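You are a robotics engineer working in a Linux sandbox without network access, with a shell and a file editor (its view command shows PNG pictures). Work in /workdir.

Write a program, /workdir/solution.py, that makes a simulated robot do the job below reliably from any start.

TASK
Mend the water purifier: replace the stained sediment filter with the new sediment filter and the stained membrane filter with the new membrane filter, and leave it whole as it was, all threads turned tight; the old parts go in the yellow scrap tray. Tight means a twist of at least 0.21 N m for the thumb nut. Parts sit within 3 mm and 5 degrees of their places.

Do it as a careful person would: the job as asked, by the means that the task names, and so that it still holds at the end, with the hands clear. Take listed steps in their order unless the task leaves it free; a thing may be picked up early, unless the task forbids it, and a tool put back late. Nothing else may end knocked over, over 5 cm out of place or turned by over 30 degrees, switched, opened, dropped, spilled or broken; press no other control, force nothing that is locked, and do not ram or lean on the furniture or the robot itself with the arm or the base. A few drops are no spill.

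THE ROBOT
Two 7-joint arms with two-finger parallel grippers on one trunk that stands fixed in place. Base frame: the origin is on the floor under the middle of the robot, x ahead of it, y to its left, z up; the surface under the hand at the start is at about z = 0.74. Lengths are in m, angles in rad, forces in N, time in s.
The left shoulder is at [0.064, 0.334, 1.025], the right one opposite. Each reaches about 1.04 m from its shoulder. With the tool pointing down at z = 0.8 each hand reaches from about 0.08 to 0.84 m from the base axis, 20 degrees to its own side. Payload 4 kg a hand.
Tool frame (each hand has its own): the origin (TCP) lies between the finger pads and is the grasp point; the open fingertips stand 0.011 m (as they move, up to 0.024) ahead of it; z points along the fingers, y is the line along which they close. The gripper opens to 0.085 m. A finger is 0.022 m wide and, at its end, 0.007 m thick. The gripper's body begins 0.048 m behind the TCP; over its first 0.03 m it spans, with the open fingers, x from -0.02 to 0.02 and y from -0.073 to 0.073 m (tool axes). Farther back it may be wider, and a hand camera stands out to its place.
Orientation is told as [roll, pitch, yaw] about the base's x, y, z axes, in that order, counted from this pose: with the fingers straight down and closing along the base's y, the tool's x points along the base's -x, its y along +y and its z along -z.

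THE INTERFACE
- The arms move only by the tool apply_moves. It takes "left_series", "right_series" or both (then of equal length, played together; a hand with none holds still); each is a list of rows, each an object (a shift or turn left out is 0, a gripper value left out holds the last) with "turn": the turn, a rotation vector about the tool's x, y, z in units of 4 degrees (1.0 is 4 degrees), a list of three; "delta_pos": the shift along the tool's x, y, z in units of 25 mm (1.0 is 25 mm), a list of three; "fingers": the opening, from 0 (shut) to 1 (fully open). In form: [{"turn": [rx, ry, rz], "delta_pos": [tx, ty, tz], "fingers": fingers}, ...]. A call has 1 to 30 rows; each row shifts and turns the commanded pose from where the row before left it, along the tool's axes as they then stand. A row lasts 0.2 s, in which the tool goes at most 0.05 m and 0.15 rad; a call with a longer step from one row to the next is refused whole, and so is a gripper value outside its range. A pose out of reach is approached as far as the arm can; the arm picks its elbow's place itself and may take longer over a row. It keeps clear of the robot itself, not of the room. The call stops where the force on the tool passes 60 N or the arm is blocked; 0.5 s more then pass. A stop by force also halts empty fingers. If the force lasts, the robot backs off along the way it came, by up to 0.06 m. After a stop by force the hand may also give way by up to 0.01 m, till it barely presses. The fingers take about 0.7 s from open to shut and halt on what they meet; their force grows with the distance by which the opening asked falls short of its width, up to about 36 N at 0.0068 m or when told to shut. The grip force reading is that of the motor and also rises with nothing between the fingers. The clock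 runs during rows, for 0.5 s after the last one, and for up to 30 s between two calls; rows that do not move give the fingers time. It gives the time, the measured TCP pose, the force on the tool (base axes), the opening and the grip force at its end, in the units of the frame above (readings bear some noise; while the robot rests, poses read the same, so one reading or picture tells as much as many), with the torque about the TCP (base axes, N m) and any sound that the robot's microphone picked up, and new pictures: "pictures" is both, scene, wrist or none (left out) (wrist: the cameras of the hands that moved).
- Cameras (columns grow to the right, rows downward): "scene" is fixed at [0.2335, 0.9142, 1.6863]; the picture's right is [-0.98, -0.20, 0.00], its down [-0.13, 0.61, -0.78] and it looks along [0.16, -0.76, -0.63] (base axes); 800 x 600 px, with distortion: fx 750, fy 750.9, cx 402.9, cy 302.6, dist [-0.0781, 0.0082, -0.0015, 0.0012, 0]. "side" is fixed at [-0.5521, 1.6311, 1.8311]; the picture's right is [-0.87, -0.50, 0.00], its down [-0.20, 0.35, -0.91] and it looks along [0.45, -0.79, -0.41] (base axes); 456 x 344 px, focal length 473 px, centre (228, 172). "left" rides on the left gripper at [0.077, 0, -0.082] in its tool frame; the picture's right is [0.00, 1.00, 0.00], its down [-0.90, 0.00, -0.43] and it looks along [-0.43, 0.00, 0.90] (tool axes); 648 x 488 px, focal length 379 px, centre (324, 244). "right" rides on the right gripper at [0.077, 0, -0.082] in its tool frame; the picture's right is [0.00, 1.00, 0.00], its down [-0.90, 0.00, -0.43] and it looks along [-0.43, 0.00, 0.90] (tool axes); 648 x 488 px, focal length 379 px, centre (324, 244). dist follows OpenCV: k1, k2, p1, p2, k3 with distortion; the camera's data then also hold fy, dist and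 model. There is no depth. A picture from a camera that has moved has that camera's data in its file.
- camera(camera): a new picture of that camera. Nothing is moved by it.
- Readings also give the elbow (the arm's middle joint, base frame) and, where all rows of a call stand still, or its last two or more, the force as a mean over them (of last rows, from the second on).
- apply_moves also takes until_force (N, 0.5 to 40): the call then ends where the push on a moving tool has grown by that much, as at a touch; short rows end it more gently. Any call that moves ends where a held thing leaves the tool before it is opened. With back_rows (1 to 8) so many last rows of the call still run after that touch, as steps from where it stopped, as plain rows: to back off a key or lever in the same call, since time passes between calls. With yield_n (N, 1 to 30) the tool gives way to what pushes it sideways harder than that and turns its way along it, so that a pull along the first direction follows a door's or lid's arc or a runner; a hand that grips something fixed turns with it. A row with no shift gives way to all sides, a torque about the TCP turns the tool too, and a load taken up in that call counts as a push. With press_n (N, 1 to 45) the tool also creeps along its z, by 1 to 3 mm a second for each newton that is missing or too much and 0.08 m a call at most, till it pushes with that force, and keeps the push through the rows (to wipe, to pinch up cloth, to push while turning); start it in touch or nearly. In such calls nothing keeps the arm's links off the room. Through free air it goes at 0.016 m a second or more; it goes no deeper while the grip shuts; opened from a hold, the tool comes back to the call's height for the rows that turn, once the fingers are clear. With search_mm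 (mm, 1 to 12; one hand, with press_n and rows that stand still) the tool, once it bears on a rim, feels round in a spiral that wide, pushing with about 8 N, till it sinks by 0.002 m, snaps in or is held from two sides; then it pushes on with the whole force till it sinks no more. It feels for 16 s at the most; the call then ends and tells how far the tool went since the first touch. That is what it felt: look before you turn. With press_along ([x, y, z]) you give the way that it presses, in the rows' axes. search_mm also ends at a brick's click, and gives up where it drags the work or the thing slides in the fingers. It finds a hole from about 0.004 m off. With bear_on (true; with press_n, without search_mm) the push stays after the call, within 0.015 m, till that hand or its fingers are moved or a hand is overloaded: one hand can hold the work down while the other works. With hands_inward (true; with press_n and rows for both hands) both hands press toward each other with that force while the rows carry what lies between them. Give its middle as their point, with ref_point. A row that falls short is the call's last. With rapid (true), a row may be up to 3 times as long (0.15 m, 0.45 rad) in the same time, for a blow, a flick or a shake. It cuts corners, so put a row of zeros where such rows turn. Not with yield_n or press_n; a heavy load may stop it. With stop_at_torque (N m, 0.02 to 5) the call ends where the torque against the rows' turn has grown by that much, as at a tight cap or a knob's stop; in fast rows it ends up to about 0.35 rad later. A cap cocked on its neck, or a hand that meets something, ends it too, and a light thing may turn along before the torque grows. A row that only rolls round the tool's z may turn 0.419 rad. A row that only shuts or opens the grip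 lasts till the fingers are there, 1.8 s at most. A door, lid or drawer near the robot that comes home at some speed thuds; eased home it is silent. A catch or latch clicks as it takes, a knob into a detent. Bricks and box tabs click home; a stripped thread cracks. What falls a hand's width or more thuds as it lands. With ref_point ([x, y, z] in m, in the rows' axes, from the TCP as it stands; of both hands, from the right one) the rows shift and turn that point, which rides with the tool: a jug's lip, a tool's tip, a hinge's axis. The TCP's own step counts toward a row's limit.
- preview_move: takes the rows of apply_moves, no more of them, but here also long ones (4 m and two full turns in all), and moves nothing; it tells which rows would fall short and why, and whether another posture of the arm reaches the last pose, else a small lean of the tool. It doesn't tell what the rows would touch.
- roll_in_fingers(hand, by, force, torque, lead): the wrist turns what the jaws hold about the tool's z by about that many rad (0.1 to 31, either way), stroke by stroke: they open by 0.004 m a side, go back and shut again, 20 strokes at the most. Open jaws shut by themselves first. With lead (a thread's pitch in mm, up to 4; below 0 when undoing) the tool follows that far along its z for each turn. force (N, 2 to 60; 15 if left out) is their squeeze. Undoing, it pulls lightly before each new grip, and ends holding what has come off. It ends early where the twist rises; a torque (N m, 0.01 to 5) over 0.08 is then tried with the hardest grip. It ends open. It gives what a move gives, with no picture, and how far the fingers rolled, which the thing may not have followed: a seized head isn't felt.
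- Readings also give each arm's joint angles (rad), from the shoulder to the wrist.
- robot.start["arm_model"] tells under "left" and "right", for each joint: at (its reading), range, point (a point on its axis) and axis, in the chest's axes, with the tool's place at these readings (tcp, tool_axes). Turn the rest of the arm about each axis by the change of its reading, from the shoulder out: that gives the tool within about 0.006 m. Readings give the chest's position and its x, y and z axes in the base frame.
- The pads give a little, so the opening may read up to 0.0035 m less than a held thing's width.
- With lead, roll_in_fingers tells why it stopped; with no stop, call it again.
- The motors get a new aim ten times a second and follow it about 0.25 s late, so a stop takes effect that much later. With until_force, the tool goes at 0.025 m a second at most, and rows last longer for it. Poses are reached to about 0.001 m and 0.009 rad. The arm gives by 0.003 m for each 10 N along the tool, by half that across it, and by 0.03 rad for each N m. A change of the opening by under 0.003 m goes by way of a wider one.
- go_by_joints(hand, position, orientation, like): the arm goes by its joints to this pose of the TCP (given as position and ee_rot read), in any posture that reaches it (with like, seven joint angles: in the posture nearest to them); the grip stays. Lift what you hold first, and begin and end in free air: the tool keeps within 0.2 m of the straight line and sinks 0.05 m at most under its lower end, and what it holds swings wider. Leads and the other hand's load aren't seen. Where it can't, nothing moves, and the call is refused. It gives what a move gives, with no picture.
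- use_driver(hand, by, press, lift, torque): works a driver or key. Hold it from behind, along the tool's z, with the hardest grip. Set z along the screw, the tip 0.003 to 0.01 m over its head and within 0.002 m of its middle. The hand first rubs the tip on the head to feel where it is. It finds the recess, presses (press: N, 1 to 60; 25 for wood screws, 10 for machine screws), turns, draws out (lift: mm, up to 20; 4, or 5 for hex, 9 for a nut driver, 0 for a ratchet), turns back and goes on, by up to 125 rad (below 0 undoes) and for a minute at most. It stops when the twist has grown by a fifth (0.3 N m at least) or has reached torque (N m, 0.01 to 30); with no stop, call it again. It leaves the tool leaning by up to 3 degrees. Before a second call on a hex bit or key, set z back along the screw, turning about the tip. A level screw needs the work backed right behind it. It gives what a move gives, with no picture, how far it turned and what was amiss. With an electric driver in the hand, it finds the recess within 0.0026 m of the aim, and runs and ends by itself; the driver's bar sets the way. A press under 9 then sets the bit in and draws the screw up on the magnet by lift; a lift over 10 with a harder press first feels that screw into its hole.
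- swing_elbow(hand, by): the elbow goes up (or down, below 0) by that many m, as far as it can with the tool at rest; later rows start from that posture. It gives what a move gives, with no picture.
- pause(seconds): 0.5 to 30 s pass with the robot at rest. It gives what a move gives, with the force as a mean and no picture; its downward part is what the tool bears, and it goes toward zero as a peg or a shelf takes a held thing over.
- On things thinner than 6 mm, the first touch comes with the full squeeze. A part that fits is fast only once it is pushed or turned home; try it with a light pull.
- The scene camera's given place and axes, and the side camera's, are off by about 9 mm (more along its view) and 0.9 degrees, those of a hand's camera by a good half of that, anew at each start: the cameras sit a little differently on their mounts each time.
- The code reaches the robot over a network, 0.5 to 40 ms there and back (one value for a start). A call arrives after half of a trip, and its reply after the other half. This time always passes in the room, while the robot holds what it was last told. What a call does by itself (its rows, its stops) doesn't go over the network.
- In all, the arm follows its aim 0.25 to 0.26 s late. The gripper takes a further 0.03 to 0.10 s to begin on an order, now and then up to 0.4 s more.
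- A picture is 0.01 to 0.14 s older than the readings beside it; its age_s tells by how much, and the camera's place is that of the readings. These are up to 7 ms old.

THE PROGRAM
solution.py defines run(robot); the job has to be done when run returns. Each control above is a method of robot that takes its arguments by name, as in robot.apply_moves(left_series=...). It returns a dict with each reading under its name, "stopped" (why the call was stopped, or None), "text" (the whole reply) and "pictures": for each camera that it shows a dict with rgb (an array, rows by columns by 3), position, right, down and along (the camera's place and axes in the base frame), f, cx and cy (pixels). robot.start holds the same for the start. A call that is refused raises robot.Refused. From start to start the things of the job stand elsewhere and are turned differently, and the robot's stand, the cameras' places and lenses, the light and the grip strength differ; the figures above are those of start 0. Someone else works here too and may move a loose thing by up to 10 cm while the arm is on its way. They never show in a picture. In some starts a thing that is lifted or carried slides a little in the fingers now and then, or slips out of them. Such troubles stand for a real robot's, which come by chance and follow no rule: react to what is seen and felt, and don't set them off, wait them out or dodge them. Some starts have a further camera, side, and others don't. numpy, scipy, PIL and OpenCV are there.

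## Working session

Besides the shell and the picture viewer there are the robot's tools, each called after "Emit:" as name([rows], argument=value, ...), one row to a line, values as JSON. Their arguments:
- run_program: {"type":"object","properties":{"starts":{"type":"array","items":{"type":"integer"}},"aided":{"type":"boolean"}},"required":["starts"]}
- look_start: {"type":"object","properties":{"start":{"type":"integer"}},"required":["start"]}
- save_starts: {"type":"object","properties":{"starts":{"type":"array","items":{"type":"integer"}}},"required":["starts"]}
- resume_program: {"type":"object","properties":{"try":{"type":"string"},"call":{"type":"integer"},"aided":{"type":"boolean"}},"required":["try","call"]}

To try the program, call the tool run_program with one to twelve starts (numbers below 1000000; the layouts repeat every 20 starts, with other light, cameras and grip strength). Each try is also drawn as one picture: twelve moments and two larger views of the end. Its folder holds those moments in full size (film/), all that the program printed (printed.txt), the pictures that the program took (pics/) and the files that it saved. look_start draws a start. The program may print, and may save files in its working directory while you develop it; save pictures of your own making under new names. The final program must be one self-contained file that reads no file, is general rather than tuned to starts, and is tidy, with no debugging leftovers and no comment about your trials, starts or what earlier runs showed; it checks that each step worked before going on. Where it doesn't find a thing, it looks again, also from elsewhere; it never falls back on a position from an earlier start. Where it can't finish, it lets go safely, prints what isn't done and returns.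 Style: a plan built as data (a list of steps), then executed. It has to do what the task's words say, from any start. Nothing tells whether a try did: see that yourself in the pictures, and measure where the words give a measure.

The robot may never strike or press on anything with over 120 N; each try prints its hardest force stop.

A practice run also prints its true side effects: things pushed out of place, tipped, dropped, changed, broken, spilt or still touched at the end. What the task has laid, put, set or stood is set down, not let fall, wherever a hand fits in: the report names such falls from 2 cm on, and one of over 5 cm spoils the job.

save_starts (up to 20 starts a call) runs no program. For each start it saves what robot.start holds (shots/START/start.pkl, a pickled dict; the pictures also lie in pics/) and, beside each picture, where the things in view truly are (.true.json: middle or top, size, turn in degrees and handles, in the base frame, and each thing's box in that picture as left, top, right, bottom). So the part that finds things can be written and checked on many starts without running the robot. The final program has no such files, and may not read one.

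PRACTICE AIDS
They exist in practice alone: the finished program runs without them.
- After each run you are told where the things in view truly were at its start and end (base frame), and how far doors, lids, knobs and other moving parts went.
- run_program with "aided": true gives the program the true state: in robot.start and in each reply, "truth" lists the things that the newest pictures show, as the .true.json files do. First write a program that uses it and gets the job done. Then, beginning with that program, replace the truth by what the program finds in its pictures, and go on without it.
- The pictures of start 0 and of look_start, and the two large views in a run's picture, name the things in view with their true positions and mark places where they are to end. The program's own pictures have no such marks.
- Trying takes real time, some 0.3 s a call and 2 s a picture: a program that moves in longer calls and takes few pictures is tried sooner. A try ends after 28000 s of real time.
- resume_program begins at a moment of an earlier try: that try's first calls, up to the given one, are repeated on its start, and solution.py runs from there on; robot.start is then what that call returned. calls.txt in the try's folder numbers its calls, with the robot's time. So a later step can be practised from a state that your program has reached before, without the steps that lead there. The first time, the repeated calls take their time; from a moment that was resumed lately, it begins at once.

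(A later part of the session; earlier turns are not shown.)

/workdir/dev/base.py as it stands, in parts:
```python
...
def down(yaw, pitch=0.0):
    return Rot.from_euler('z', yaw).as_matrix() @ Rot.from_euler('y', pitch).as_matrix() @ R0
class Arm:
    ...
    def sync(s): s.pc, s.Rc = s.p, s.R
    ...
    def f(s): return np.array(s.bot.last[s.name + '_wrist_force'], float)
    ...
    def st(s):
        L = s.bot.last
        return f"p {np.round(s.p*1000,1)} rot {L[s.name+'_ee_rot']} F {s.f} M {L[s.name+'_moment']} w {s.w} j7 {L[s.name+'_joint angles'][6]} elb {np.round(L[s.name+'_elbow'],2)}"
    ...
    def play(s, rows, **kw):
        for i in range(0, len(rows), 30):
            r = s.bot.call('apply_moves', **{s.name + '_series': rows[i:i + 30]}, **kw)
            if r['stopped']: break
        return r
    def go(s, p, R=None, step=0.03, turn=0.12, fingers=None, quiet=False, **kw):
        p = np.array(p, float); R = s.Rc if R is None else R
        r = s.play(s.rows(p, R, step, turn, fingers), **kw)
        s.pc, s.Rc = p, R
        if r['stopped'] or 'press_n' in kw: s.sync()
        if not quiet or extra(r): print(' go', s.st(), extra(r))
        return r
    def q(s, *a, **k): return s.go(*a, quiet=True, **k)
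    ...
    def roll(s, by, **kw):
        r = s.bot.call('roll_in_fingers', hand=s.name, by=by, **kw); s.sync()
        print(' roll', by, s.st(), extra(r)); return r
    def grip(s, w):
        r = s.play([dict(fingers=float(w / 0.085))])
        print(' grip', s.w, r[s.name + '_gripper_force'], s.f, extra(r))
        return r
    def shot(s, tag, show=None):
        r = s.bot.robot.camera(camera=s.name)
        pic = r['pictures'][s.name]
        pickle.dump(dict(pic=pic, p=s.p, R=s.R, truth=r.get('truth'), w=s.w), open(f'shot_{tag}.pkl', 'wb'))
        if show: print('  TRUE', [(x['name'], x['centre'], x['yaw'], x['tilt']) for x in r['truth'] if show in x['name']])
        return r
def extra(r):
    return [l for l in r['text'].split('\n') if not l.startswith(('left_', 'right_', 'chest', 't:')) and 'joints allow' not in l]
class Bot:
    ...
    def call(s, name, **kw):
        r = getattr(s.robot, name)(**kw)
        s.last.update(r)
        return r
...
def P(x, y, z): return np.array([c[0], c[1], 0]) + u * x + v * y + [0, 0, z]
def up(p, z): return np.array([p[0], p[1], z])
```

Emit:
run_program(starts=[0], aided=true)

```text
start 0: the program ran to its end; ended at 434 s after 63 calls; force stops 0; side effects: none; picture: runs/005_start0/film.png
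truly, at the start (base frame, m): purifier base middle [0.449, -0.055, 0.829], turned -128.0 degrees; sediment filter middle [0.43, 0.191, 0.816], turned -139.0 degrees; carbon filter middle [0.473, -0.025, 0.846], turned -128.0 degrees; membrane filter middle [0.532, 0.203, 0.816], turned -15.0 degrees; polishing filter middle [0.379, -0.144, 0.846], turned -128.0 degrees; clamp plate middle [0.449, -0.055, 0.912], turned -128.0 degrees; link pipe middle [0.496, 0.005, 0.923], turned -128.0 degrees; link pipe middle [0.402, -0.115, 0.923], turned -128.0 degrees; thumb nut middle [0.548, 0.071, 0.914], turned -128.0 degrees; thumb nut middle [0.35, -0.181, 0.914], turned -128.0 degrees; stained sediment filter middle [0.52, 0.035, 0.846], turned -128.0 degrees; stained membrane filter middle [0.426, -0.085, 0.846], turned -128.0 degrees; scrap top [0.482, -0.359, 0.744], turned -97.0 degrees; yellow scrap tray middle [0.482, -0.359, 0.762], turned -97.0 degrees
truly, at the end (base frame, m): purifier base middle [0.449, -0.055, 0.829], turned -128.0 degrees; sediment filter middle [0.43, 0.191, 0.816], turned -139.0 degrees; carbon filter middle [0.473, -0.025, 0.846], turned -128.0 degrees; membrane filter middle [0.532, 0.203, 0.816], turned -15.0 degrees; polishing filter middle [0.379, -0.144, 0.846], turned -128.0 degrees; clamp plate middle [0.449, -0.055, 0.912], turned -128.0 degrees; link pipe middle [0.28, -0.3, 0.755], turned -180.0 degrees; link pipe middle [0.282, -0.361, 0.755], turned -171.0 degrees; thumb nut middle [0.548, 0.071, 0.92], turned -129.0 degrees; thumb nut middle [0.35, -0.181, 0.92], turned -129.0 degrees; stained sediment filter middle [0.52, 0.035, 0.846], turned -128.0 degrees; stained membrane filter middle [0.426, -0.085, 0.846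], turned -128.0 degrees; scrap top [0.482, -0.359, 0.744], turned -97.0 degrees; orange gas can middle [0.41, 0.425, 0.805], turned -90.0 degrees; yellow spark button middle [0.33, 0.295, 0.753], turned -90.0 degrees; blue lock grip middle [0.425, 0.29, 0.752], turned -90.0 degrees
s asked; the commanded pose now lies on the row's line, as far along as the tool got"]
 grip 0.0446 0.1 [-0.3  0.   0.2] []
  TRUE [('thumb nut', [0.548, 0.071, 0.914], -128.0, 0), ('thumb nut', [0.35, -0.181, 0.92], -129.0, 0)]
 go p [548.7  69.3 933.6] rot [0.005, -0.002, 2.878] F [ 0.5 -0.7  0.3] M [-0.01, 0.0, -0.01] w 0.042 j7 -0.485 elb [ 0.25 -0.    1.21] []
 roll -6.28 p [548.6  70.8 935.6] rot [0.002, -0.002, -0.268] F [-0.4  0.2 -0.6] M [0.01, -0.03, 0.01] w 0.042 j7 2.583 elb [ 0.25 -0.02  1.25] ['fingers rolled: -6.283', 'strokes: 3']
  TRUE [('thumb nut', [0.548, 0.071, 0.915], -128.0, 0), ('thumb nut', [0.35, -0.181, 0.92], -129.0, 0)]
 roll -6.28 p [547.7  71.  937.1] rot [-0.004, 0.004, -0.275] F [-0.2  0.1 -0.1] M [-0.01, 0.01, -0.03] w 0.042 j7 2.599 elb [ 0.25 -0.02  1.23] ['fingers rolled: -6.283', 'strokes: 3']
  TRUE [('thumb nut', [0.548, 0.071, 0.916], -128.0, 0), ('thumb nut', [0.35, -0.181, 0.92], -129.0, 0)]
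 roll -6.28 p [548.6  70.8 938.9] rot [0.003, -0.006, -0.277] F [-1.   0.2 -0.1] M [-0.03, -0.01, 0.02] w 0.042 j7 2.616 elb [ 0.24 -0.01  1.23] ['fingers rolled: -6.283', 'strokes: 3']
  TRUE [('thumb nut', [0.548, 0.071, 0.918], -129.0, 0), ('thumb nut', [0.35, -0.181, 0.92], -129.0, 0)]
 roll -6.28 p [548.6  70.7 940. ] rot [0.005, 0.003, -0.285] F [ 0.6 -0.9 -0.3] M [0.01, 0.0, 0.02] w 0.042 j7 2.611 elb [ 0.24 -0.01  1.23] ['fingers rolled: -6.283', 'strokes: 3']
  TRUE [('thumb nut', [0.548, 0.071, 0.919], -129.0, 0), ('thumb nut', [0.35, -0.181, 0.92], -129.0, 0)]
 roll -6.28 p [548.5  70.9 942.1] rot [-0.005, 0.007, -0.288] F [-0.2  0.1 -0.2] M [-0.02, 0.0, 0.03] w 0.042 j7 2.597 elb [ 0.25 -0.01  1.22] ['fingers rolled: -6.283', 'strokes: 3']
  TRUE [('thumb nut', [0.548, 0.071, 0.92], -129.0, 0), ('thumb nut', [0.35, -0.181, 0.92], -129.0, 0)]
 go p [ 548.4   71.  1000. ] rot [-0.005, 0.005, -0.288] F [ 0.4 -0.2 -0.4] M [-0.02, 0.0, 0.01] w 0.042 j7 2.525 elb [ 0.26 -0.03  1.24] []
  TRUE [('thumb nut', [0.548, 0.071, 0.92], -129.0, 0), ('thumb nut', [0.35, -0.181, 0.92], -129.0, 0)]
 go p [289.5  20.4 762.2] rot [0.0, -0.002, -1.571] F [ 0.5 -0.7  0.6] M [0.0, -0.01, 0.01] w 0.042 j7 1.487 elb [ 0.06 -0.    1.29] ["stopped in row 9 (right hand): the force on the tool changed by as much as was asked; the commanded pose now lies on the row's line, as far along as the tool got"]
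 grip 0.0447 0.0 [-0.4  0.6 -0.2] []
  TRUE [('thumb nut', [0.548, 0.071, 0.92], -129.0, 0), ('thumb nut', [0.35, -0.181, 0.92], -129.0, 0)]
```

```bash
cd /workdir; cat $(ls -d runs/* | tail -1)/printed.txt | cut -c1-420; tail -3 $(ls -d runs/* | tail -1)/calls.txt | cut -c1-200
```

```text
 grip 0.0137 35.5 [-0.1 -0.6  0.4] []
 go p [ 282.3 -360.8  776.7] rot [-0.002, -0.007, 3.138] F [-0.7  0.5  0.3] M [0.01, 0.0, 0.01] w 0.0137 j7 1.799 elb [ 0.35 -0.07  1.18] ['right hand out of reach, approached as far as the arm can: row 4 (row 4: joint 4 at its end (1 is at the shoulder); short by 0.004 m and 0.0 rad)']
 grip 0.0405 0.0 [ 0.3 -0.1  0.3] []
 grip 0.014 35.5 [-2.3  2.7  1.6] []
 go p [ 282.5 -299.9  785.2] rot [0.002, -0.009, -3.142] F [ 0.  -0.4  1.2] M [-0.01, -0.04, 0.0] w 0.014 j7 1.457 elb [ 0.25 -0.02  1.23] ["stopped in row 7 (right hand): the force on the tool changed by as much as was asked; the commanded pose now lies on the row's line, as far along as the tool got"]
 grip 0.0401 0.0 [-0.6  0.3  0.3] []
 go p [ 349.6 -181.8  933.1] rot [-0.003, -0.002, 2.882] F [ 0.6 -0.4 -0.2] M [0.02, 0.02, -0.01] w 0.0419 j7 0.524 elb [0.13 0.04 1.22] []
 roll -6.28 p [ 350.6 -180.3  935.8] rot [-0.009, 0.0, -0.265] F [-0.4  0.  -0.5] M [0.0, 0.01, 0.03] w 0.0419 j7 2.861 elb [ 0.09 -0.19  1.42] ['fingers rolled: -6.283', 'strokes: 3']
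  TRUE [('thumb nut', [0.548, 0.071, 0.914], -128.0, 0), ('thumb nut', [0.35, -0.181, 0.915], -128.0, 0)]
 roll -6.28 p [ 350.2 -180.5  937.9] rot [0.004, -0.002, -0.272] F [-0.2 -0.1 -0.1] M [0.01, 0.01, 0.02] w 0.0419 j7 2.815 elb [ 0.09 -0.2   1.42] ['fingers rolled: -6.283', 'strokes: 3']
  TRUE [('thumb nut', [0.548, 0.071, 0.914], -128.0, 0), ('thumb nut', [0.35, -0.181, 0.916], -128.0, 0)]
 roll -6.28 p [ 350.5 -180.3  939.6] rot [-0.007, 0.002, -0.275] F [-0.2 -0.6 -0.3] M [-0.04, -0.03, 0.03] w 0.0419 j7 2.796 elb [ 0.09 -0.2   1.43] ['fingers rolled: -6.283', 'strokes: 3']
  TRUE [('thumb nut', [0.548, 0.071, 0.914], -128.0, 0), ('thumb nut', [0.35, -0.181, 0.918], -128.0, 0)]
 roll -6.28 p [ 350.5 -180.6  940.8] rot [0.005, -0.005, -0.277] F [-0.5 -0.5  0.3] M [0.0, -0.01, 0.02] w 0.0419 j7 2.789 elb [ 0.09 -0.21  1.43] ['fingers rolled: -6.283', 'strokes: 3']
  TRUE [('thumb nut', [0.548, 0.071, 0.914], -128.0, 0), ('thumb nut', [0.35, -0.181, 0.919], -129.0, 0)]
 roll -6.28 p [ 350.5 -180.6  943.2] rot [0.002, 0.002, -0.281] F [0.1 0.3 0.4] M [-0.02, -0.02, -0.03] w 0.0419 j7 2.787 elb [ 0.09 -0.21  1.42] ['fingers rolled: -6.283', 'strokes: 3']
  TRUE [('thumb nut', [0.548, 0.071, 0.914], -128.0, 0), ('thumb nut', [0.35, -0.181, 0.92], -129.0, 0)]
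 go p [ 350.4 -179.9 1000.7] rot [0.002, 0.0, -0.281] F [0.8 0.  0.6] M [-0.02, 0.0, 0.03] w 0.0419 j7 2.674 elb [ 0.07 -0.24  1.44] []
  TRUE [('thumb nut', [0.548, 0.071, 0.914], -128.0, 0), ('thumb nut', [0.35, -0.181, 0.92], -129.0, 0)]
 go p [269.8 -60.6 762.2] rot [0.002, -0.003, -1.564] F [-0.5 -0.7 -0.1] M [0.01, 0.05, -0.01] w 0.0419 j7 1.686 elb [ 0.09 -0.04  1.33] ["stopped in row 9 (right hand): the force on the tool changed by as much as was asked; the commanded pose now lies on the row's line, as far along as the tool got"]
 grip 0.0446 0.1 [-0.3  0.   0.2] []
  TRUE [('thumb nut', [0.548, 0.071, 0.914], -128.0, 0), ('thumb nut', [0.35, -0.181, 0.92], -129.0, 0)]
 go p [548.7  69.3 933.6] rot [0.005, -0.002, 2.878] F [ 0.5 -0.7  0.3] M [-0.01, 0.0, -0.01] w 0.042 j7 -0.485 elb [ 0.25 -0.    1.21] []
 roll -6.28 p [548.6  70.8 935.6] rot [0.002, -0.002, -0.268] F [-0.4  0.2 -0.6] M [0.01, -0.03, 0.01] w 0.042 j7 2.583 elb [ 0.25 -0.02  1.25] ['fingers rolled: -6.283', 'strokes: 3']
  TRUE [('thumb nut', [0.548, 0.071, 0.915], -128.0, 0), ('thumb nut', [0.35, -0.181, 0.92], -129.0, 0)]
 roll -6.28 p [547.7  71.  937.1] rot [-0.004, 0.004, -0.275] F [-0.2  0.1 -0.1] M [-0.01, 0.01, -0.03] w 0.042 j7 2.599 elb [ 0.25 -0.02  1.23] ['fingers rolled: -6.283', 'strokes: 3']
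  TRUE [('thumb nut', [0.548, 0.071, 0.916], -128.0, 0), ('thumb nut', [0.35, -0.181, 0.92], -129.0, 0)]
 roll -6.28 p [548.6  70.8 938.9] rot [0.003, -0.006, -0.277] F [-1.   0.2 -0.1] M [-0.03, -0.01, 0.02] w 0.042 j7 2.616 elb [ 0.24 -0.01  1.23] ['fingers rolled: -6.283', 'strokes: 3']
  TRUE [('thumb nut', [0.548, 0.071, 0.918], -129.0, 0), ('thumb nut', [0.35, -0.181, 0.92], -129.0, 0)]
 roll -6.28 p [548.6  70.7 940. ] rot [0.005, 0.003, -0.285] F [ 0.6 -0.9 -0.3] M [0.01, 0.0, 0.02] w 0.042 j7 2.611 elb [ 0.24 -0.01  1.23] ['fingers rolled: -6.283', 'strokes: 3']
  TRUE [('thumb nut', [0.548, 0.071, 0.919], -129.0, 0), ('thumb nut', [0.35, -0.181, 0.92], -129.0, 0)]
 roll -6.28 p [548.5  70.9 942.1] rot [-0.005, 0.007, -0.288] F [-0.2  0.1 -0.2] M [-0.02, 0.0, 0.03] w 0.042 j7 2.597 elb [ 0.25 -0.01  1.22] ['fingers rolled: -6.283', 'strokes: 3']
  TRUE [('thumb nut', [0.548, 0.071, 0.92], -129.0, 0), ('thumb nut', [0.35, -0.181, 0.92], -129.0, 0)]
 go p [ 548.4   71.  1000. ] rot [-0.005, 0.005, -0.288] F [ 0.4 -0.2 -0.4] M [-0.02, 0.0, 0.01] w 0.042 j7 2.525 elb [ 0.26 -0.03  1.24] []
  TRUE [('thumb nut', [0.548, 0.071, 0.92], -129.0, 0), ('thumb nut', [0.35, -0.181, 0.92], -129.0, 0)]
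 go p [289.5  20.4 762.2] rot [0.0, -0.002, -1.571] F [ 0.5 -0.7  0.6] M [0.0, -0.01, 0.01] w 0.042 j7 1.487 elb [ 0.06 -0.    1.29] ["stopped in row 9 (right hand): the force on the tool changed by as much as was asked; the commanded pose now lies on the row's line, as far along as the tool got"]
 grip 0.0447 0.0 [-0.4  0.6 -0.2] []
  TRUE [('thumb nut', [0.548, 0.071, 0.92], -129.0, 0), ('thumb nut', [0.35, -0.181, 0.92], -129.0, 0)]
61 432.5 s apply_moves
62 432.5 s camera
63 434.2 s apply_moves
```

```bash
cd /workdir; cat > dev/e5.py <<'E'
def run(robot):
    b = Bot(robot)
    A = b.right
    print(A.st())
    r = b.call('swing_elbow', hand='right', by=0.2); print(A.st(), extra(r))
    for k, x in enumerate((0.16, -0.16)):
        A.q(P(x, 0, 0.99), down(-1.57), fingers=0.042)
        A.q(P(x, 0, 0.99), down(-3.4), fingers=0.042)
        A.go(P(x, 0, 0.939), step=0.015)
        for i in range(6):
            r = A.roll(-6.28, force=30, torque=0.6, lead=-1.25)
            A.shot(f'n{k}b{i}', 'thumb')
            if A.w < 0.032: break
        A.go(up(A.pc, 1.0), step=0.01); A.shot(f'n{k}c', 'thumb')
        spot = np.array([0.27 + 0.02 * k, -0.06 + 0.08 * k, 0.77])
        A.q(up(spot, 1.0), down(-1.57))
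        A.q(up(spot, 0.785))
        r = A.go(up(spot, 0.755), until_force=3, step=0.003)
        A.grip(0.045); A.q(up(spot, 0.83)); A.shot(f'n{k}d', 'thumb'); A.q(up(spot, 1.0))
    R = down(a)
    A.q(P(0.16, 0, 0.97), R); A.shot('s0')
    A.q(P(0, 0, 0.99), R, fingers=0.04); A.shot('s1')
    A.go(P(0, 0, 0.933), step=0.015); A.grip(0); A.shot('s2')
    for z in (0.937, 0.945, 0.955, 1.0): A.go(P(0, 0, z), step=0.005)
    A.shot('s3', 'plate')
    spot = np.array([0.60, -0.17, 0.77])
    A.q(up(spot, 1.0), down(np.radians(-115))); A.q(up(spot, 0.80))
    A.go(up(spot, 0.76), until_force=3, step=0.003); A.grip(0.04); A.q(up(spot, 0.85)); A.shot('s4', 'plate'); A.q(up(spot, 1.0))
    A.q(P(0.038, 0, 0.99), R, fingers=0.075); A.shot('f0')
E
cat dev/base.py dev/e5.py > solution.py
```

```text
(no output)
```

Emit:
resume_program(try="005_start0", call=63, aided=true)

```text
start 0: the program ran to its end; ended at 551 s after 50 calls; force stops 0; side effects: none; picture: runs/006_start0/film.png
truly, at the start (base frame, m): purifier base middle [0.449, -0.055, 0.829], turned -128.0 degrees; sediment filter middle [0.43, 0.191, 0.816], turned -139.0 degrees; carbon filter middle [0.473, -0.025, 0.846], turned -128.0 degrees; membrane filter middle [0.532, 0.203, 0.816], turned -15.0 degrees; polishing filter middle [0.379, -0.144, 0.846], turned -128.0 degrees; clamp plate middle [0.449, -0.055, 0.912], turned -128.0 degrees; link pipe middle [0.496, 0.005, 0.923], turned -128.0 degrees; link pipe middle [0.402, -0.115, 0.923], turned -128.0 degrees; thumb nut middle [0.548, 0.071, 0.914], turned -128.0 degrees; thumb nut middle [0.35, -0.181, 0.914], turned -128.0 degrees; stained sediment filter middle [0.52, 0.035, 0.846], turned -128.0 degrees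; stained membrane filter middle [0.426, -0.085, 0.846], turned -128.0 degrees; scrap top [0.482, -0.359, 0.744], turned -97.0 degrees; yellow scrap tray middle [0.482, -0.359, 0.762], turned -97.0 degrees
truly, at the end (base frame, m): purifier base middle [0.449, -0.055, 0.829], turned -128.0 degrees; sediment filter middle [0.43, 0.191, 0.816], turned -139.0 degrees; carbon filter middle [0.473, -0.025, 0.846], turned -128.0 degrees; membrane filter middle [0.532, 0.203, 0.816], turned -15.0 degrees; polishing filter middle [0.379, -0.144, 0.846], turned -128.0 degrees; clamp plate middle [0.6, -0.168, 0.783], turned -115.0 degrees; link pipe middle [0.28, -0.3, 0.755], turned -180.0 degrees; link pipe middle [0.282, -0.361, 0.755], turned -171.0 degrees; thumb nut middle [0.289, 0.021, 0.749], turned 157.0 degrees; thumb nut middle [0.27, -0.06, 0.749], turned 158.0 degrees; stained sediment filter middle [0.52, 0.035, 0.846], turned -128.0 degrees; stained membrane filter middle [0.426, -0.085, 0.846], turned -128.0 degrees; scrap top [0.482, -0.36, 0.744], turned -98.0 degrees; yellow scrap tray middle [0.482, -0.36, 0.762], turned -98.0 degrees; orange gas can middle [0.41, 0.425, 0.805], turned -90.0 degrees; green battery middle [0.355, 0.36, 0.765], turned -90.0 degrees
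far along as the tool got"]
 grip 0.0447 0.1 [ 0.6  0.4 -0.2] []
  TRUE [('thumb nut', [0.548, 0.071, 0.92], -128.0, 0), ('thumb nut', [0.27, -0.06, 0.749], 158.0, 0)]
 go p [548.1  69.7 938.9] rot [-0.003, -0.004, 2.883] F [-0.7 -0.6 -0.4] M [0.01, 0.01, 0.02] w 0.0417 j7 -0.55 elb [ 0.25 -0.03  1.25] []
 roll -6.28 p [548.2  70.8 945.5] rot [-0.004, 0.005, -0.263] F [-0.4  0.6 -0.3] M [-0.02, 0.0, 0.02] w 0.0274 j7 2.517 elb [ 0.25 -0.04  1.26] ['fingers rolled: -6.283', 'strokes: 3', 'stopped: it has come off its thread and is still held']
  TRUE [('thumb nut', [0.548, 0.071, 0.927], -128.0, 0), ('thumb nut', [0.27, -0.06, 0.749], 158.0, 0)]
 go p [548.   70.7 999.8] rot [-0.004, 0.005, -0.263] F [ 0.2  0.2 -0.5] M [0.01, -0.03, 0.0] w 0.0274 j7 2.471 elb [ 0.26 -0.06  1.27] []
  TRUE [('thumb nut', [0.548, 0.071, 0.981], -128.0, 0), ('thumb nut', [0.27, -0.06, 0.749], 158.0, 0)]
 go p [289.2  21.2 767.6] rot [-0.003, 0.002, -1.573] F [ 0.5 -0.4 -0.2] M [0.0, 0.03, 0.01] w 0.0274 j7 1.496 elb [ 0.06 -0.    1.29] ["stopped in row 9 (right hand): the force on the tool changed by as much as was asked; the commanded pose now lies on the row's line, as far along as the tool got"]
 grip 0.0448 0.0 [-0.1  0.3  0.7] []
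  TRUE [('thumb nut', [0.289, 0.021, 0.749], 157.0, 0), ('thumb nut', [0.27, -0.06, 0.749], 158.0, 0)]
 go p [449.5 -55.  932.1] rot [0.0, 0.0, -2.241] F [ 0.  -0.1 -0.1] M [-0.01, 0.02, 0.0] w 0.04 j7 0.962 elb [ 0.15 -0.04  1.32] []
 grip 0.012 36.0 [-0.6 -0.1 -0.2] []
 go p [449.3 -55.  935.9] rot [0.0, -0.002, -2.241] F [ 0.2  0.8 -1.8] M [0.01, -0.01, -0.02] w 0.012 j7 0.958 elb [ 0.15 -0.04  1.32] []
 go p [448.9 -54.8 944.7] rot [0.0, 0.0, -2.241] F [-0.3  0.3 -1.4] M [0.0, 0.03, -0.01] w 0.012 j7 0.949 elb [ 0.14 -0.05  1.32] []
 go p [449.4 -54.6 955.1] rot [0.0, 0.0, -2.241] F [-0.9 -0.4 -1.4] M [-0.02, -0.01, 0.03] w 0.012 j7 0.939 elb [ 0.14 -0.05  1.33] []
 go p [ 449.5  -54.8 1000.2] rot [0.0, 0.0, -2.241] F [ 1.1 -0.2 -0.3] M [0.0, 0.01, -0.01] w 0.012 j7 0.89 elb [ 0.14 -0.06  1.34] []
  TRUE [('clamp plate', [0.45, -0.055, 0.979], -128.0, 0)]
 go p [ 601.  -169.   803.6] rot [0.006, -0.011, -2.002] F [-0.2  1.3  1.7] M [-0.4, 0.13, 0.0] w 0.012 j7 1.47 elb [ 0.33 -0.07  1.23] ["stopped in row 2 (right hand): the force on the tool changed by as much as was asked; the commanded pose now lies on the row's line, as far along as the tool got"]
 grip 0.0403 0.1 [0.  0.2 0.3] []
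  TRUE [('clamp plate', [0.6, -0.168, 0.783], -115.0, 9)]
```

```bash
cd /workdir; ls -d runs/* | tail -1; cat $(ls -d runs/* | tail -1)/printed.txt | sed "s/; the commanded pose now.*//" | cut -c1-300; tail -1 $(ls -d runs/* | tail -1)/calls.txt | cut -c1-200
```

```text
runs/006_start0
p [290.6  10.7 999.9] rot [0.017, 0.009, -1.536] F [ 0.8 -0.3  0.2] M [0.0, -0.03, -0.02] w 0.0448 j7 1.192 elb [ 0.01 -0.12  1.39]
p [ 290.7   10.7 1000. ] rot [0.015, 0.007, -1.536] F [-0.3  0.2 -0.1] M [-0.03, 0.0, 0.02] w 0.0448 j7 0.881 elb [ 0.07 -0.19  1.42] ['right hand out of reach, approached as far as the arm can: row 1']
 go p [ 349.1 -181.1  939.1] rot [0.002, -0.005, 2.88] F [0.8 0.4 0.3] M [-0.01, -0.04, 0.02] w 0.0422 j7 -0.295 elb [ 0.09 -0.2   1.42] []
 roll -6.28 p [ 350.9 -180.7  946.4] rot [0.0, -0.004, -0.269] F [-0.2  0.5  0. ] M [0.0, 0.0, 0.02] w 0.0277 j7 2.71 elb [ 0.09 -0.23  1.43] ['fingers rolled: -6.283', 'strokes: 3', 'stopped: it has come off its thread and is still held']
  TRUE [('thumb nut', [0.548, 0.071, 0.92], -128.0, 0), ('thumb nut', [0.35, -0.181, 0.927], -128.0, 0)]
 go p [ 350.7 -180.4  999.9] rot [0.0, -0.004, -0.269] F [-0.4  0.5  0.4] M [0.0, 0.0, 0.01] w 0.0277 j7 2.623 elb [ 0.07 -0.26  1.44] []
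  TRUE [('thumb nut', [0.548, 0.071, 0.92], -128.0, 0), ('thumb nut', [0.35, -0.18, 0.98], -128.0, 0)]
 go p [269.8 -60.1 768.4] rot [0.002, -0.001, -1.564] F [0.4 0.  1.1] M [-0.02, 0.0, -0.04] w 0.0277 j7 1.478 elb [ 0.12 -0.08  1.36] ["stopped in row 8 (right hand): the force on the tool changed by as much as was asked
 grip 0.0447 0.1 [ 0.6  0.4 -0.2] []
  TRUE [('thumb nut', [0.548, 0.071, 0.92], -128.0, 0), ('thumb nut', [0.27, -0.06, 0.749], 158.0, 0)]
 go p [548.1  69.7 938.9] rot [-0.003, -0.004, 2.883] F [-0.7 -0.6 -0.4] M [0.01, 0.01, 0.02] w 0.0417 j7 -0.55 elb [ 0.25 -0.03  1.25] []
 roll -6.28 p [548.2  70.8 945.5] rot [-0.004, 0.005, -0.263] F [-0.4  0.6 -0.3] M [-0.02, 0.0, 0.02] w 0.0274 j7 2.517 elb [ 0.25 -0.04  1.26] ['fingers rolled: -6.283', 'strokes: 3', 'stopped: it has come off its thread and is still held']
  TRUE [('thumb nut', [0.548, 0.071, 0.927], -128.0, 0), ('thumb nut', [0.27, -0.06, 0.749], 158.0, 0)]
 go p [548.   70.7 999.8] rot [-0.004, 0.005, -0.263] F [ 0.2  0.2 -0.5] M [0.01, -0.03, 0.0] w 0.0274 j7 2.471 elb [ 0.26 -0.06  1.27] []
  TRUE [('thumb nut', [0.548, 0.071, 0.981], -128.0, 0), ('thumb nut', [0.27, -0.06, 0.749], 158.0, 0)]
 go p [289.2  21.2 767.6] rot [-0.003, 0.002, -1.573] F [ 0.5 -0.4 -0.2] M [0.0, 0.03, 0.01] w 0.0274 j7 1.496 elb [ 0.06 -0.    1.29] ["stopped in row 9 (right hand): the force on the tool changed by as much as was asked
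 grip 0.0448 0.0 [-0.1  0.3  0.7] []
  TRUE [('thumb nut', [0.289, 0.021, 0.749], 157.0, 0), ('thumb nut', [0.27, -0.06, 0.749], 158.0, 0)]
 go p [449.5 -55.  932.1] rot [0.0, 0.0, -2.241] F [ 0.  -0.1 -0.1] M [-0.01, 0.02, 0.0] w 0.04 j7 0.962 elb [ 0.15 -0.04  1.32] []
 grip 0.012 36.0 [-0.6 -0.1 -0.2] []
 go p [449.3 -55.  935.9] rot [0.0, -0.002, -2.241] F [ 0.2  0.8 -1.8] M [0.01, -0.01, -0.02] w 0.012 j7 0.958 elb [ 0.15 -0.04  1.32] []
 go p [448.9 -54.8 944.7] rot [0.0, 0.0, -2.241] F [-0.3  0.3 -1.4] M [0.0, 0.03, -0.01] w 0.012 j7 0.949 elb [ 0.14 -0.05  1.32] []
 go p [449.4 -54.6 955.1] rot [0.0, 0.0, -2.241] F [-0.9 -0.4 -1.4] M [-0.02, -0.01, 0.03] w 0.012 j7 0.939 elb [ 0.14 -0.05  1.33] []
 go p [ 449.5  -54.8 1000.2] rot [0.0, 0.0, -2.241] F [ 1.1 -0.2 -0.3] M [0.0, 0.01, -0.01] w 0.012 j7 0.89 elb [ 0.14 -0.06  1.34] []
  TRUE [('clamp plate', [0.45, -0.055, 0.979], -128.0, 0)]
 go p [ 601.  -169.   803.6] rot [0.006, -0.011, -2.002] F [-0.2  1.3  1.7] M [-0.4, 0.13, 0.0] w 0.012 j7 1.47 elb [ 0.33 -0.07  1.23] ["stopped in row 2 (right hand): the force on the tool changed by as much as was asked
 grip 0.0403 0.1 [0.  0.2 0.3] []
  TRUE [('clamp plate', [0.6, -0.168, 0.783], -115.0, 9)]
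113 551.3 s camera
```

```bash
cd /workdir; cat > dev/show.py <<'E'
import sys, pickle, numpy as np
from PIL import Image
# show.py out cols scale files(pkl or png)...
out, cols, sc, files = sys.argv[1], int(sys.argv[2]), float(sys.argv[3]), sys.argv[4:]
def load(f):
    a = pickle.load(open(f,'rb'))['pic']['rgb'] if f.endswith('pkl') else np.asarray(Image.open(f).convert('RGB'))
    top=max(np.percentile(a,99.5),60)
    return Image.fromarray((255*(a/top).clip(0,1)**0.75).astype('uint8'))
ims=[load(f) for f in files]
ims=[i.resize((int(i.width*sc),int(i.height*sc)),Image.LANCZOS) for i in ims]
w=max(i.width for i in ims); h=max(i.height for i in ims)
W=Image.new('RGB',(w*cols,h*((len(ims)+cols-1)//cols)))
for n,i in enumerate(ims): W.paste(i,((n%cols)*w,(n//cols)*h))
W.save(out)
E
R=runs/006_start0; python3 dev/show.py /tmp/a.png 3 0.9 $R/shot_{n0c,n0d,s0,s1,s3,f0}.pkl; grep -n roll runs/005_start0/calls.txt | head -4; sed -n 20,23p runs/005_start0/calls.txt
```

```text
23:23 74.9 s roll_in_fingers
25:25 112.3 s roll_in_fingers
27:27 149.2 s roll_in_fingers
29:29 186.0 s roll_in_fingers
20 46.1 s apply_moves
21 46.1 s camera
22 47.4 s apply_moves
23 74.9 s roll_in_fingers
```

View /tmp/a.png

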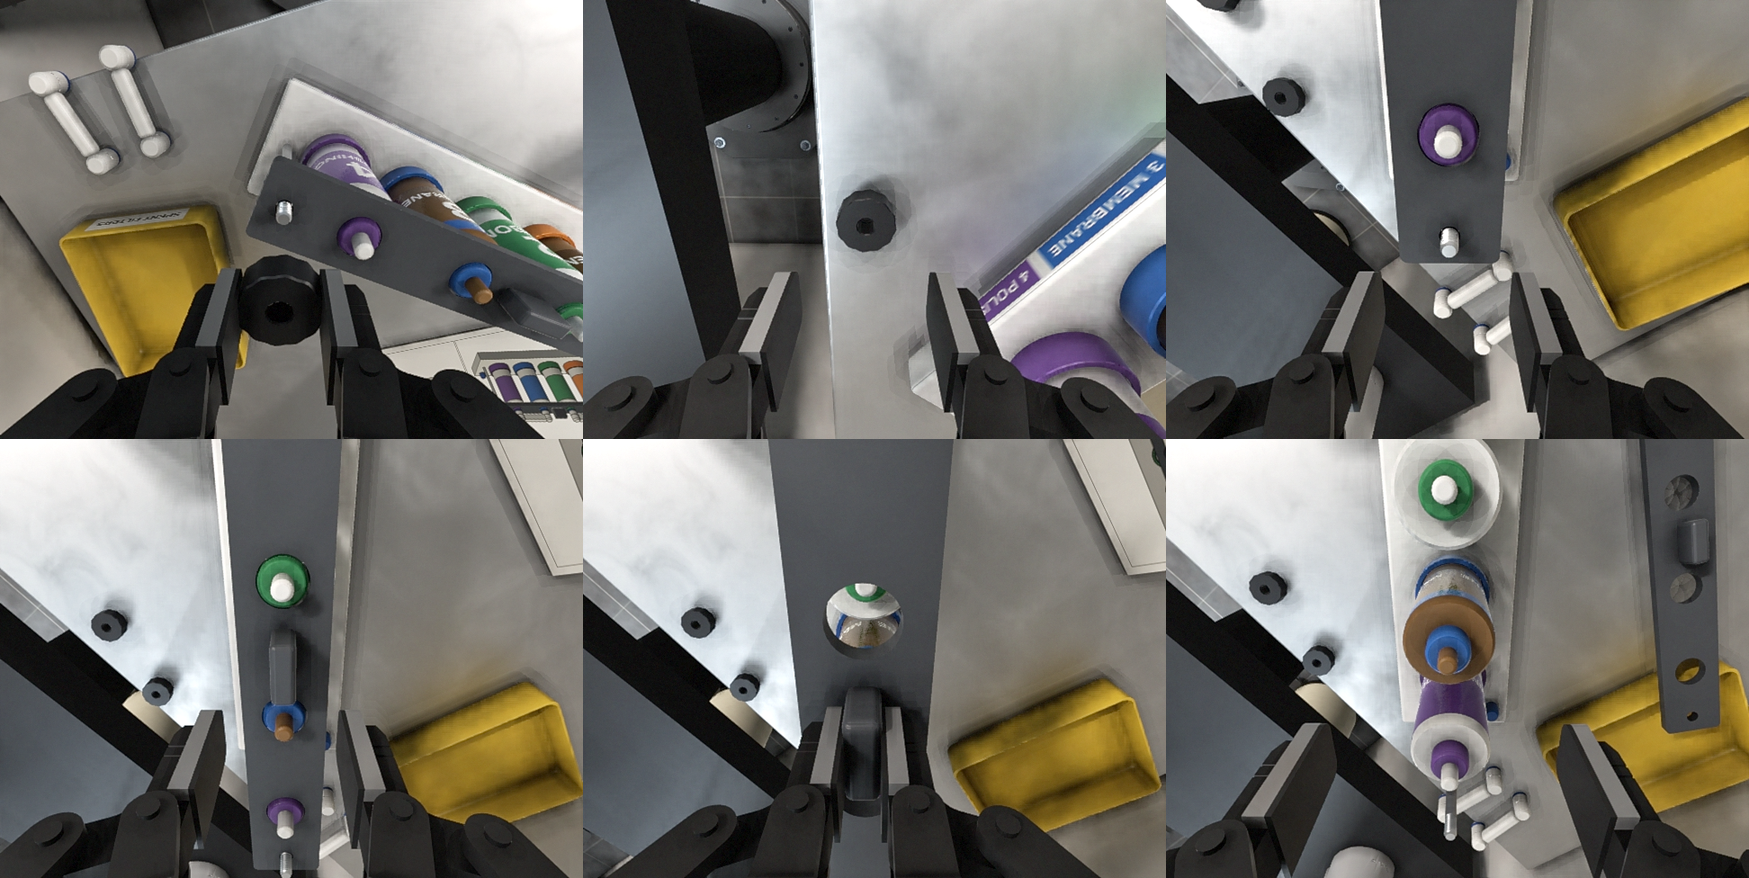

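```bash
cd /workdir; cat >> dev/base.py <<'E'
def spin(A, by, dz=0.0, rate=0.4, **kw):
    """by: yaw change (ccw from above)"""
    n = int(np.ceil(abs(by) / rate))
    rows = [dict(turn=[0, 0, float(-by / n / np.radians(4))], delta_pos=[0, 0, float(-dz / n / 0.025)]) for _ in range(n)]
    t0 = A.bot.last['t']
    r = A.play(rows, **kw)
    A.pc = A.pc + [0, 0, dz]; A.Rc = Rot.from_euler('z', by).as_matrix() @ A.Rc
    if r['stopped'] or 'press_n' in kw: A.sync()
    print(' spin', round(by, 2), 'dt', round(r['t'] - t0, 1), A.st(), extra(r))
    return r
E
cat > dev/e6.py <<'E'
def run(robot):
    b = Bot(robot)
    A = b.right; L = b.left
    r = b.call('swing_elbow', hand='right', by=0.2)
    spots = []
    for k, x in enumerate((0.16, -0.16)):
        A.q(P(x, 0, 0.99), down(-1.57), fingers=0.042)
        A.q(P(x, 0, 0.99), down(-3.4), fingers=0.042)
        A.q(P(x, 0, 0.939), step=0.015)
        spin(A, -1.5)
        for i in range(4):
            A.play([dict(fingers=0.0)])
            spin(A, 4.7, dz=0.00125 * 4.7 / 6.28)
            p0 = A.pc.copy()
            A.go(p0 + [0, 0, 0.003]); 
            if A.f[2] > -3: break
            A.q(p0); A.play([dict(fingers=0.042 / 0.085)])
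            spin(A, -4.7)
        A.go(up(A.pc, 1.0), step=0.01); A.shot(f'n{k}c', 'thumb')
        spot = np.array([0.29 + 0.02 * k, -0.06 + 0.08 * k, 0.77]); spots.append(spot)
        A.q(up(spot, 1.0), down(-1.57))
        A.q(up(spot, 0.785))
        r = A.q(up(spot, 0.755), until_force=3, step=0.003)
        A.grip(0.045); A.q(up(spot, 1.0))
    R = down(a)
    A.q(P(0, 0, 0.99), R, fingers=0.04)
    A.q(P(0, 0, 0.933), step=0.015); A.grip(0)
    A.q(P(0, 0, 1.0), step=0.01)
    ps = np.array([0.615, -0.085, 0.77]); Rp = down(np.radians(-85))
    A.q(up(ps, 1.0), Rp); A.q(up(ps, 0.80))
    A.q(up(ps, 0.76), until_force=3, step=0.003); A.grip(0.04); A.q(up(ps, 0.85)); A.shot('s4', 'plate'); A.q(up(ps, 1.0))
    for k, x in enumerate((0.038, -0.114)):
        A.q(P(x, 0, 0.99), R, fingers=0.075)
        A.q(P(x, 0, 0.885), step=0.015); A.grip(0)
        for z in (0.89, 0.91): A.go(P(x, 0, z), step=0.005)
        A.q(P(x, 0, 1.06)); A.shot(f'f{k}')
        t = np.array([0.52 - 0.08 * k, -0.36, 0.9])
        A.q(up(t, 1.06), down(-1.57 * 2)); A.q(up(t, 0.875)); A.q(up(t, 0.85), until_force=3, step=0.003); A.grip(0.07)
        A.q(up(t, 1.0)); A.shot(f't{k}', 'stained')
    A.q(P(0, 0, 1.0), R); A.shot('empty')
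E
cat dev/base.py dev/e6.py > solution.py
cat > dev/last.sh <<'E'
cd /workdir; R=$(ls -d runs/* | tail -1); echo $R; cat $R/printed.txt | sed "s/; the commanded pose now.*//; s/the force on the tool changed by as much as was asked/TOUCH/" | cut -c1-${1:-260}; tail -1 $R/calls.txt | cut -c1-200; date
E
```

```text
(no output)
```

Emit:
resume_program(try="005_start0", call=63, aided=true)

```text
start 0: the program ran to its end; ended at 580 s after 80 calls; force stops 0; side effects: none; picture: runs/007_start0/film.png
truly, at the start (base frame, m): purifier base middle [0.449, -0.055, 0.829], turned -128.0 degrees; sediment filter middle [0.43, 0.191, 0.816], turned -139.0 degrees; carbon filter middle [0.473, -0.025, 0.846], turned -128.0 degrees; membrane filter middle [0.532, 0.203, 0.816], turned -15.0 degrees; polishing filter middle [0.379, -0.144, 0.846], turned -128.0 degrees; clamp plate middle [0.449, -0.055, 0.912], turned -128.0 degrees; link pipe middle [0.496, 0.005, 0.923], turned -128.0 degrees; link pipe middle [0.402, -0.115, 0.923], turned -128.0 degrees; thumb nut middle [0.548, 0.071, 0.914], turned -128.0 degrees; thumb nut middle [0.35, -0.181, 0.914], turned -128.0 degrees; stained sediment filter middle [0.52, 0.035, 0.846], turned -128.0 degrees; stained membrane filter middle [0.426, -0.085, 0.846], turned -128.0 degrees; scrap top [0.482, -0.359, 0.744], turned -97.0 degrees; yellow scrap tray middle [0.482, -0.359, 0.762], turned -97.0 degrees
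truly, at the end (base frame, m): purifier base middle [0.449, -0.055, 0.829], turned -128.0 degrees; sediment filter middle [0.43, 0.191, 0.816], turned -139.0 degrees; carbon filter middle [0.473, -0.025, 0.846], turned -128.0 degrees; membrane filter middle [0.532, 0.203, 0.816], turned -15.0 degrees; polishing filter middle [0.379, -0.144, 0.846], turned -128.0 degrees; clamp plate middle [0.627, -0.079, 0.757], turned -90.0 degrees; link pipe middle [0.28, -0.3, 0.755], turned -180.0 degrees; link pipe middle [0.282, -0.361, 0.755], turned -171.0 degrees; thumb nut middle [0.311, 0.021, 0.749], turned -25.0 degrees; thumb nut middle [0.288, -0.061, 0.749], turned -24.0 degrees; stained sediment filter middle [0.441, -0.36, 0.82], turned -180.0 degrees; stained membrane filter middle [0.522, -0.36, 0.82], turned -180.0 degrees; scrap top [0.482, -0.359, 0.744], turned -97.0 degrees; purifier leaflet middle [0.75, 0.008, 0.873], turned -90.0 degrees; orange gas can middle [0.41, 0.425, 0.805], turned -90.0 degrees; green battery middle [0.355, 0.36, 0.765], turned -90.0 degrees
 0.0, -0.204] F [-0.2  0.2 -1.6] M [0.03, 0.03, 0.01] w 0.0278 j7 2.461 elb [ 0.28 -0.08  1.28] []
  TRUE [('thumb nut', [0.549, 0.071, 0.982], 53.0, 0)]
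 go p [311.1  20.3 767. ] rot [0.002, -0.005, -1.571] F [0.  0.7 1.2] M [0.0, -0.01, 0.02] w 0.0278 j7 1.393 elb [ 0.1  -0.02  1.31] ["stopped in row 9 (right hand): the force on the tool changed by as much as was asked; the commanded pose now lies on the row's line, as far along as the tool got"]
 grip 0.0448 0.2 [0.3 0.2 0.1] []
 grip 0.0119 35.9 [0.3 0.1 0. ] []
 go p [616.6 -85.7 805.3] rot [0.004, 0.009, -1.489] F [ 0.1 -0.5  0. ] M [-0.01, -0.03, 0.05] w 0.0119 j7 1.717 elb [ 0.32 -0.08  1.23] ["stopped in row 2 (right hand): the force on the tool changed by as much as was asked; the commanded pose now lies on the row's line, as far along as the tool got"]
 grip 0.0407 0.0 [ 1.1 -0.7  0. ] []
  TRUE [('clamp plate', [0.627, -0.079, 0.757], -90.0, 0)]
 grip 0.0522 35.6 [-0.2  0.5  1. ] []
 go p [425.4 -85.4 889.2] rot [0.002, -0.007, -2.232] F [ 0.2  0.1 -2.5] M [0.03, -0.03, 0.03] w 0.0522 j7 1.014 elb [ 0.14 -0.06  1.34] []
 go p [425.6 -84.4 910.5] rot [0.002, -0.005, -2.232] F [-0.3 -0.7 -2.4] M [-0.01, 0.02, 0.0] w 0.0522 j7 0.986 elb [ 0.13 -0.07  1.34] []
 go p [ 520.8 -359.8  859.8] rot [0.005, -0.001, -3.134] F [-0.6  0.3 -2.6] M [0.02, -0.01, -0.01] w 0.0522 j7 0.86 elb [ 0.33 -0.14  1.29] ["stopped in row 9 (right hand): the force on the tool changed by as much as was asked; the commanded pose now lies on the row's line, as far along as the tool got"]
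 grip 0.0701 0.1 [ 0.4  0.7 -0.8] []
  TRUE [('stained sediment filter', [0.52, 0.035, 0.846], -128.0, 0), ('stained membrane filter', [0.522, -0.36, 0.82], -180.0, 0)]
 grip 0.0519 35.2 [ 0.1 -0.5  1.2] []
 go p [519.8  34.8 887.4] rot [0.0, -0.009, -2.241] F [-0.4  0.  -3.1] M [0.04, -0.03, 0.0] w 0.0519 j7 0.754 elb [ 0.22 -0.01  1.25] []
 go p [519.6  34.9 908.9] rot [0.0, -0.009, -2.239] F [ 0.4  0.6 -2.5] M [-0.01, -0.01, 0.02] w 0.0519 j7 0.738 elb [ 0.22 -0.02  1.26] []
 go p [ 440.5 -359.6  858.4] rot [0.005, -0.004, -3.138] F [ 0.2 -0.9 -2.1] M [-0.01, 0.04, -0.03] w 0.0519 j7 0.942 elb [ 0.28 -0.14  1.33] ["stopped in row 8 (right hand): the force on the tool changed by as much as was asked; the commanded pose now lies on the row's line, as far along as the tool got"]
 grip 0.0699 0.0 [0.7 0.1 1. ] []
  TRUE [('stained sediment filter', [0.441, -0.36, 0.82], -180.0, 0), ('stained membrane filter', [0.522, -0.36, 0.82], -180.0, 0)]
```

```bash
bash /workdir/dev/last.sh
```

```text
runs/007_start0
 spin -1.5 dt 1.6 p [ 349.3 -180.6  938.9] rot [0.004, 0.002, 1.377] F [-0.4  0.7  0. ] M [-0.02, -0.01, 0.02] w 0.0422 j7 -1.052 elb [0.11 0.02 1.25] []
 spin 4.7 dt 4.5 p [ 349.9 -180.6  940.1] rot [0.004, -0.002, -0.206] F [ 2.9  2.1 -0.1] M [0.01, -0.01, -0.04] w 0.0277 j7 2.728 elb [ 0.1  -0.24  1.44] []
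 go p [ 349.9 -180.6  940.1] rot [0.004, -0.002, -0.208] F [ 4.5  2.5 -7.5] M [0.09, -0.08, -0.01] w 0.0277 j7 2.726 elb [ 0.1  -0.24  1.43] []
 spin -4.7 dt 4.4 p [ 349.5 -181.3  940. ] rot [-0.002, 0.002, 1.375] F [ 0.5 -0.2 -0.8] M [-0.01, 0.02, 0.01] w 0.0419 j7 -1.014 elb [0.12 0.03 1.23] []
 spin 4.7 dt 4.4 p [ 349.4 -180.8  941. ] rot [0.002, 0.0, -0.199] F [1.  0.8 0.1] M [0.03, 0.0, 0.0] w 0.0278 j7 2.714 elb [ 0.1  -0.25  1.44] []
 go p [ 349.1 -180.8  944.6] rot [0.004, -0.002, -0.203] F [ 1.8  0.5 -0.5] M [0.03, -0.04, -0.03] w 0.0278 j7 2.705 elb [ 0.1  -0.25  1.43] []
 go p [ 348.9 -181.  1001. ] rot [0.004, 0.0, -0.203] F [-0.7 -0.3  0.7] M [0.0, 0.0, -0.03] w 0.0278 j7 2.641 elb [ 0.08 -0.27  1.44] []
  TRUE [('thumb nut', [0.548, 0.071, 0.92], -128.0, 0), ('thumb nut', [0.35, -0.181, 0.982], 54.0, 0)]
 go p [288.  -60.6 768.4] rot [-0.003, 0.002, -1.572] F [-0.4  0.  -0.4] M [-0.01, 0.0, 0.0] w 0.0278 j7 1.318 elb [ 0.16 -0.1   1.36] ["stopped in row 8 (right hand): TOUCH
 grip 0.0448 0.1 [ 0.1 -0.4 -0.3] []
 spin -1.5 dt 2.0 p [549.3  71.4 937.6] rot [-0.005, 0.004, 1.381] F [0.5 0.7 0.1] M [-0.01, 0.03, 0.0] w 0.042 j7 -2.0 elb [ 0.25 -0.    1.22] []
 spin 4.7 dt 5.2 p [548.5  71.  939. ] rot [0.0, 0.0, -0.202] F [-3.4  0.1  0.2] M [-0.04, 0.04, -0.03] w 0.0281 j7 2.456 elb [ 0.28 -0.08  1.29] []
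 go p [548.5  71.  939. ] rot [-0.002, 0.002, -0.202] F [-2.6 -0.2 -5.7] M [-0.09, -0.03, 0.0] w 0.0281 j7 2.456 elb [ 0.28 -0.08  1.29] []
 spin -4.7 dt 5.2 p [549.1  71.5 939. ] rot [-0.005, 0.002, 1.374] F [0.2 0.7 0.5] M [0.0, -0.01, -0.01] w 0.0419 j7 -1.993 elb [ 0.24 -0.    1.21] []
 spin 4.7 dt 5.1 p [549.3  71.2 941. ] rot [-0.005, 0.0, -0.204] F [-1.3 -0.2  0. ] M [0.04, 0.02, -0.01] w 0.0278 j7 2.496 elb [ 0.27 -0.07  1.28] []
 go p [549.5  71.2 942.9] rot [-0.005, 0.002, -0.204] F [-1.8  0.9 -0.6] M [0.0, 0.0, -0.05] w 0.0278 j7 2.492 elb [ 0.27 -0.07  1.28] []
 go p [ 549.5   71.4 1000.1] rot [-0.005, 0.0, -0.204] F [-0.2  0.2 -1.6] M [0.03, 0.03, 0.01] w 0.0278 j7 2.461 elb [ 0.28 -0.08  1.28] []
  TRUE [('thumb nut', [0.549, 0.071, 0.982], 53.0, 0)]
 go p [311.1  20.3 767. ] rot [0.002, -0.005, -1.571] F [0.  0.7 1.2] M [0.0, -0.01, 0.02] w 0.0278 j7 1.393 elb [ 0.1  -0.02  1.31] ["stopped in row 9 (right hand): TOUCH
 grip 0.0448 0.2 [0.3 0.2 0.1] []
 grip 0.0119 35.9 [0.3 0.1 0. ] []
 go p [616.6 -85.7 805.3] rot [0.004, 0.009, -1.489] F [ 0.1 -0.5  0. ] M [-0.01, -0.03, 0.05] w 0.0119 j7 1.717 elb [ 0.32 -0.08  1.23] ["stopped in row 2 (right hand): TOUCH
 grip 0.0407 0.0 [ 1.1 -0.7  0. ] []
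  TRUE [('clamp plate', [0.627, -0.079, 0.757], -90.0, 0)]
 grip 0.0522 35.6 [-0.2  0.5  1. ] []
 go p [425.4 -85.4 889.2] rot [0.002, -0.007, -2.232] F [ 0.2  0.1 -2.5] M [0.03, -0.03, 0.03] w 0.0522 j7 1.014 elb [ 0.14 -0.06  1.34] []
 go p [425.6 -84.4 910.5] rot [0.002, -0.005, -2.232] F [-0.3 -0.7 -2.4] M [-0.01, 0.02, 0.0] w 0.0522 j7 0.986 elb [ 0.13 -0.07  1.34] []
 go p [ 520.8 -359.8  859.8] rot [0.005, -0.001, -3.134] F [-0.6  0.3 -2.6] M [0.02, -0.01, -0.01] w 0.0522 j7 0.86 elb [ 0.33 -0.14  1.29] ["stopped in row 9 (right hand): TOUCH
 grip 0.0701 0.1 [ 0.4  0.7 -0.8] []
  TRUE [('stained sediment filter', [0.52, 0.035, 0.846], -128.0, 0), ('stained membrane filter', [0.522, -0.36, 0.82], -180.0, 0)]
 grip 0.0519 35.2 [ 0.1 -0.5  1.2] []
 go p [519.8  34.8 887.4] rot [0.0, -0.009, -2.241] F [-0.4  0.  -3.1] M [0.04, -0.03, 0.0] w 0.0519 j7 0.754 elb [ 0.22 -0.01  1.25] []
 go p [519.6  34.9 908.9] rot [0.0, -0.009, -2.239] F [ 0.4  0.6 -2.5] M [-0.01, -0.01, 0.02] w 0.0519 j7 0.738 elb [ 0.22 -0.02  1.26] []
 go p [ 440.5 -359.6  858.4] rot [0.005, -0.004, -3.138] F [ 0.2 -0.9 -2.1] M [-0.01, 0.04, -0.03] w 0.0519 j7 0.942 elb [ 0.28 -0.14  1.33] ["stopped in row 8 (right hand): TOUCH
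 grip 0.0699 0.0 [0.7 0.1 1. ] []
  TRUE [('stained sediment filter', [0.441, -0.36, 0.82], -180.0, 0), ('stained membrane filter', [0.522, -0.36, 0.82], -180.0, 0)]
143 579.8 s camera
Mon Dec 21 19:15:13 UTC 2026
```

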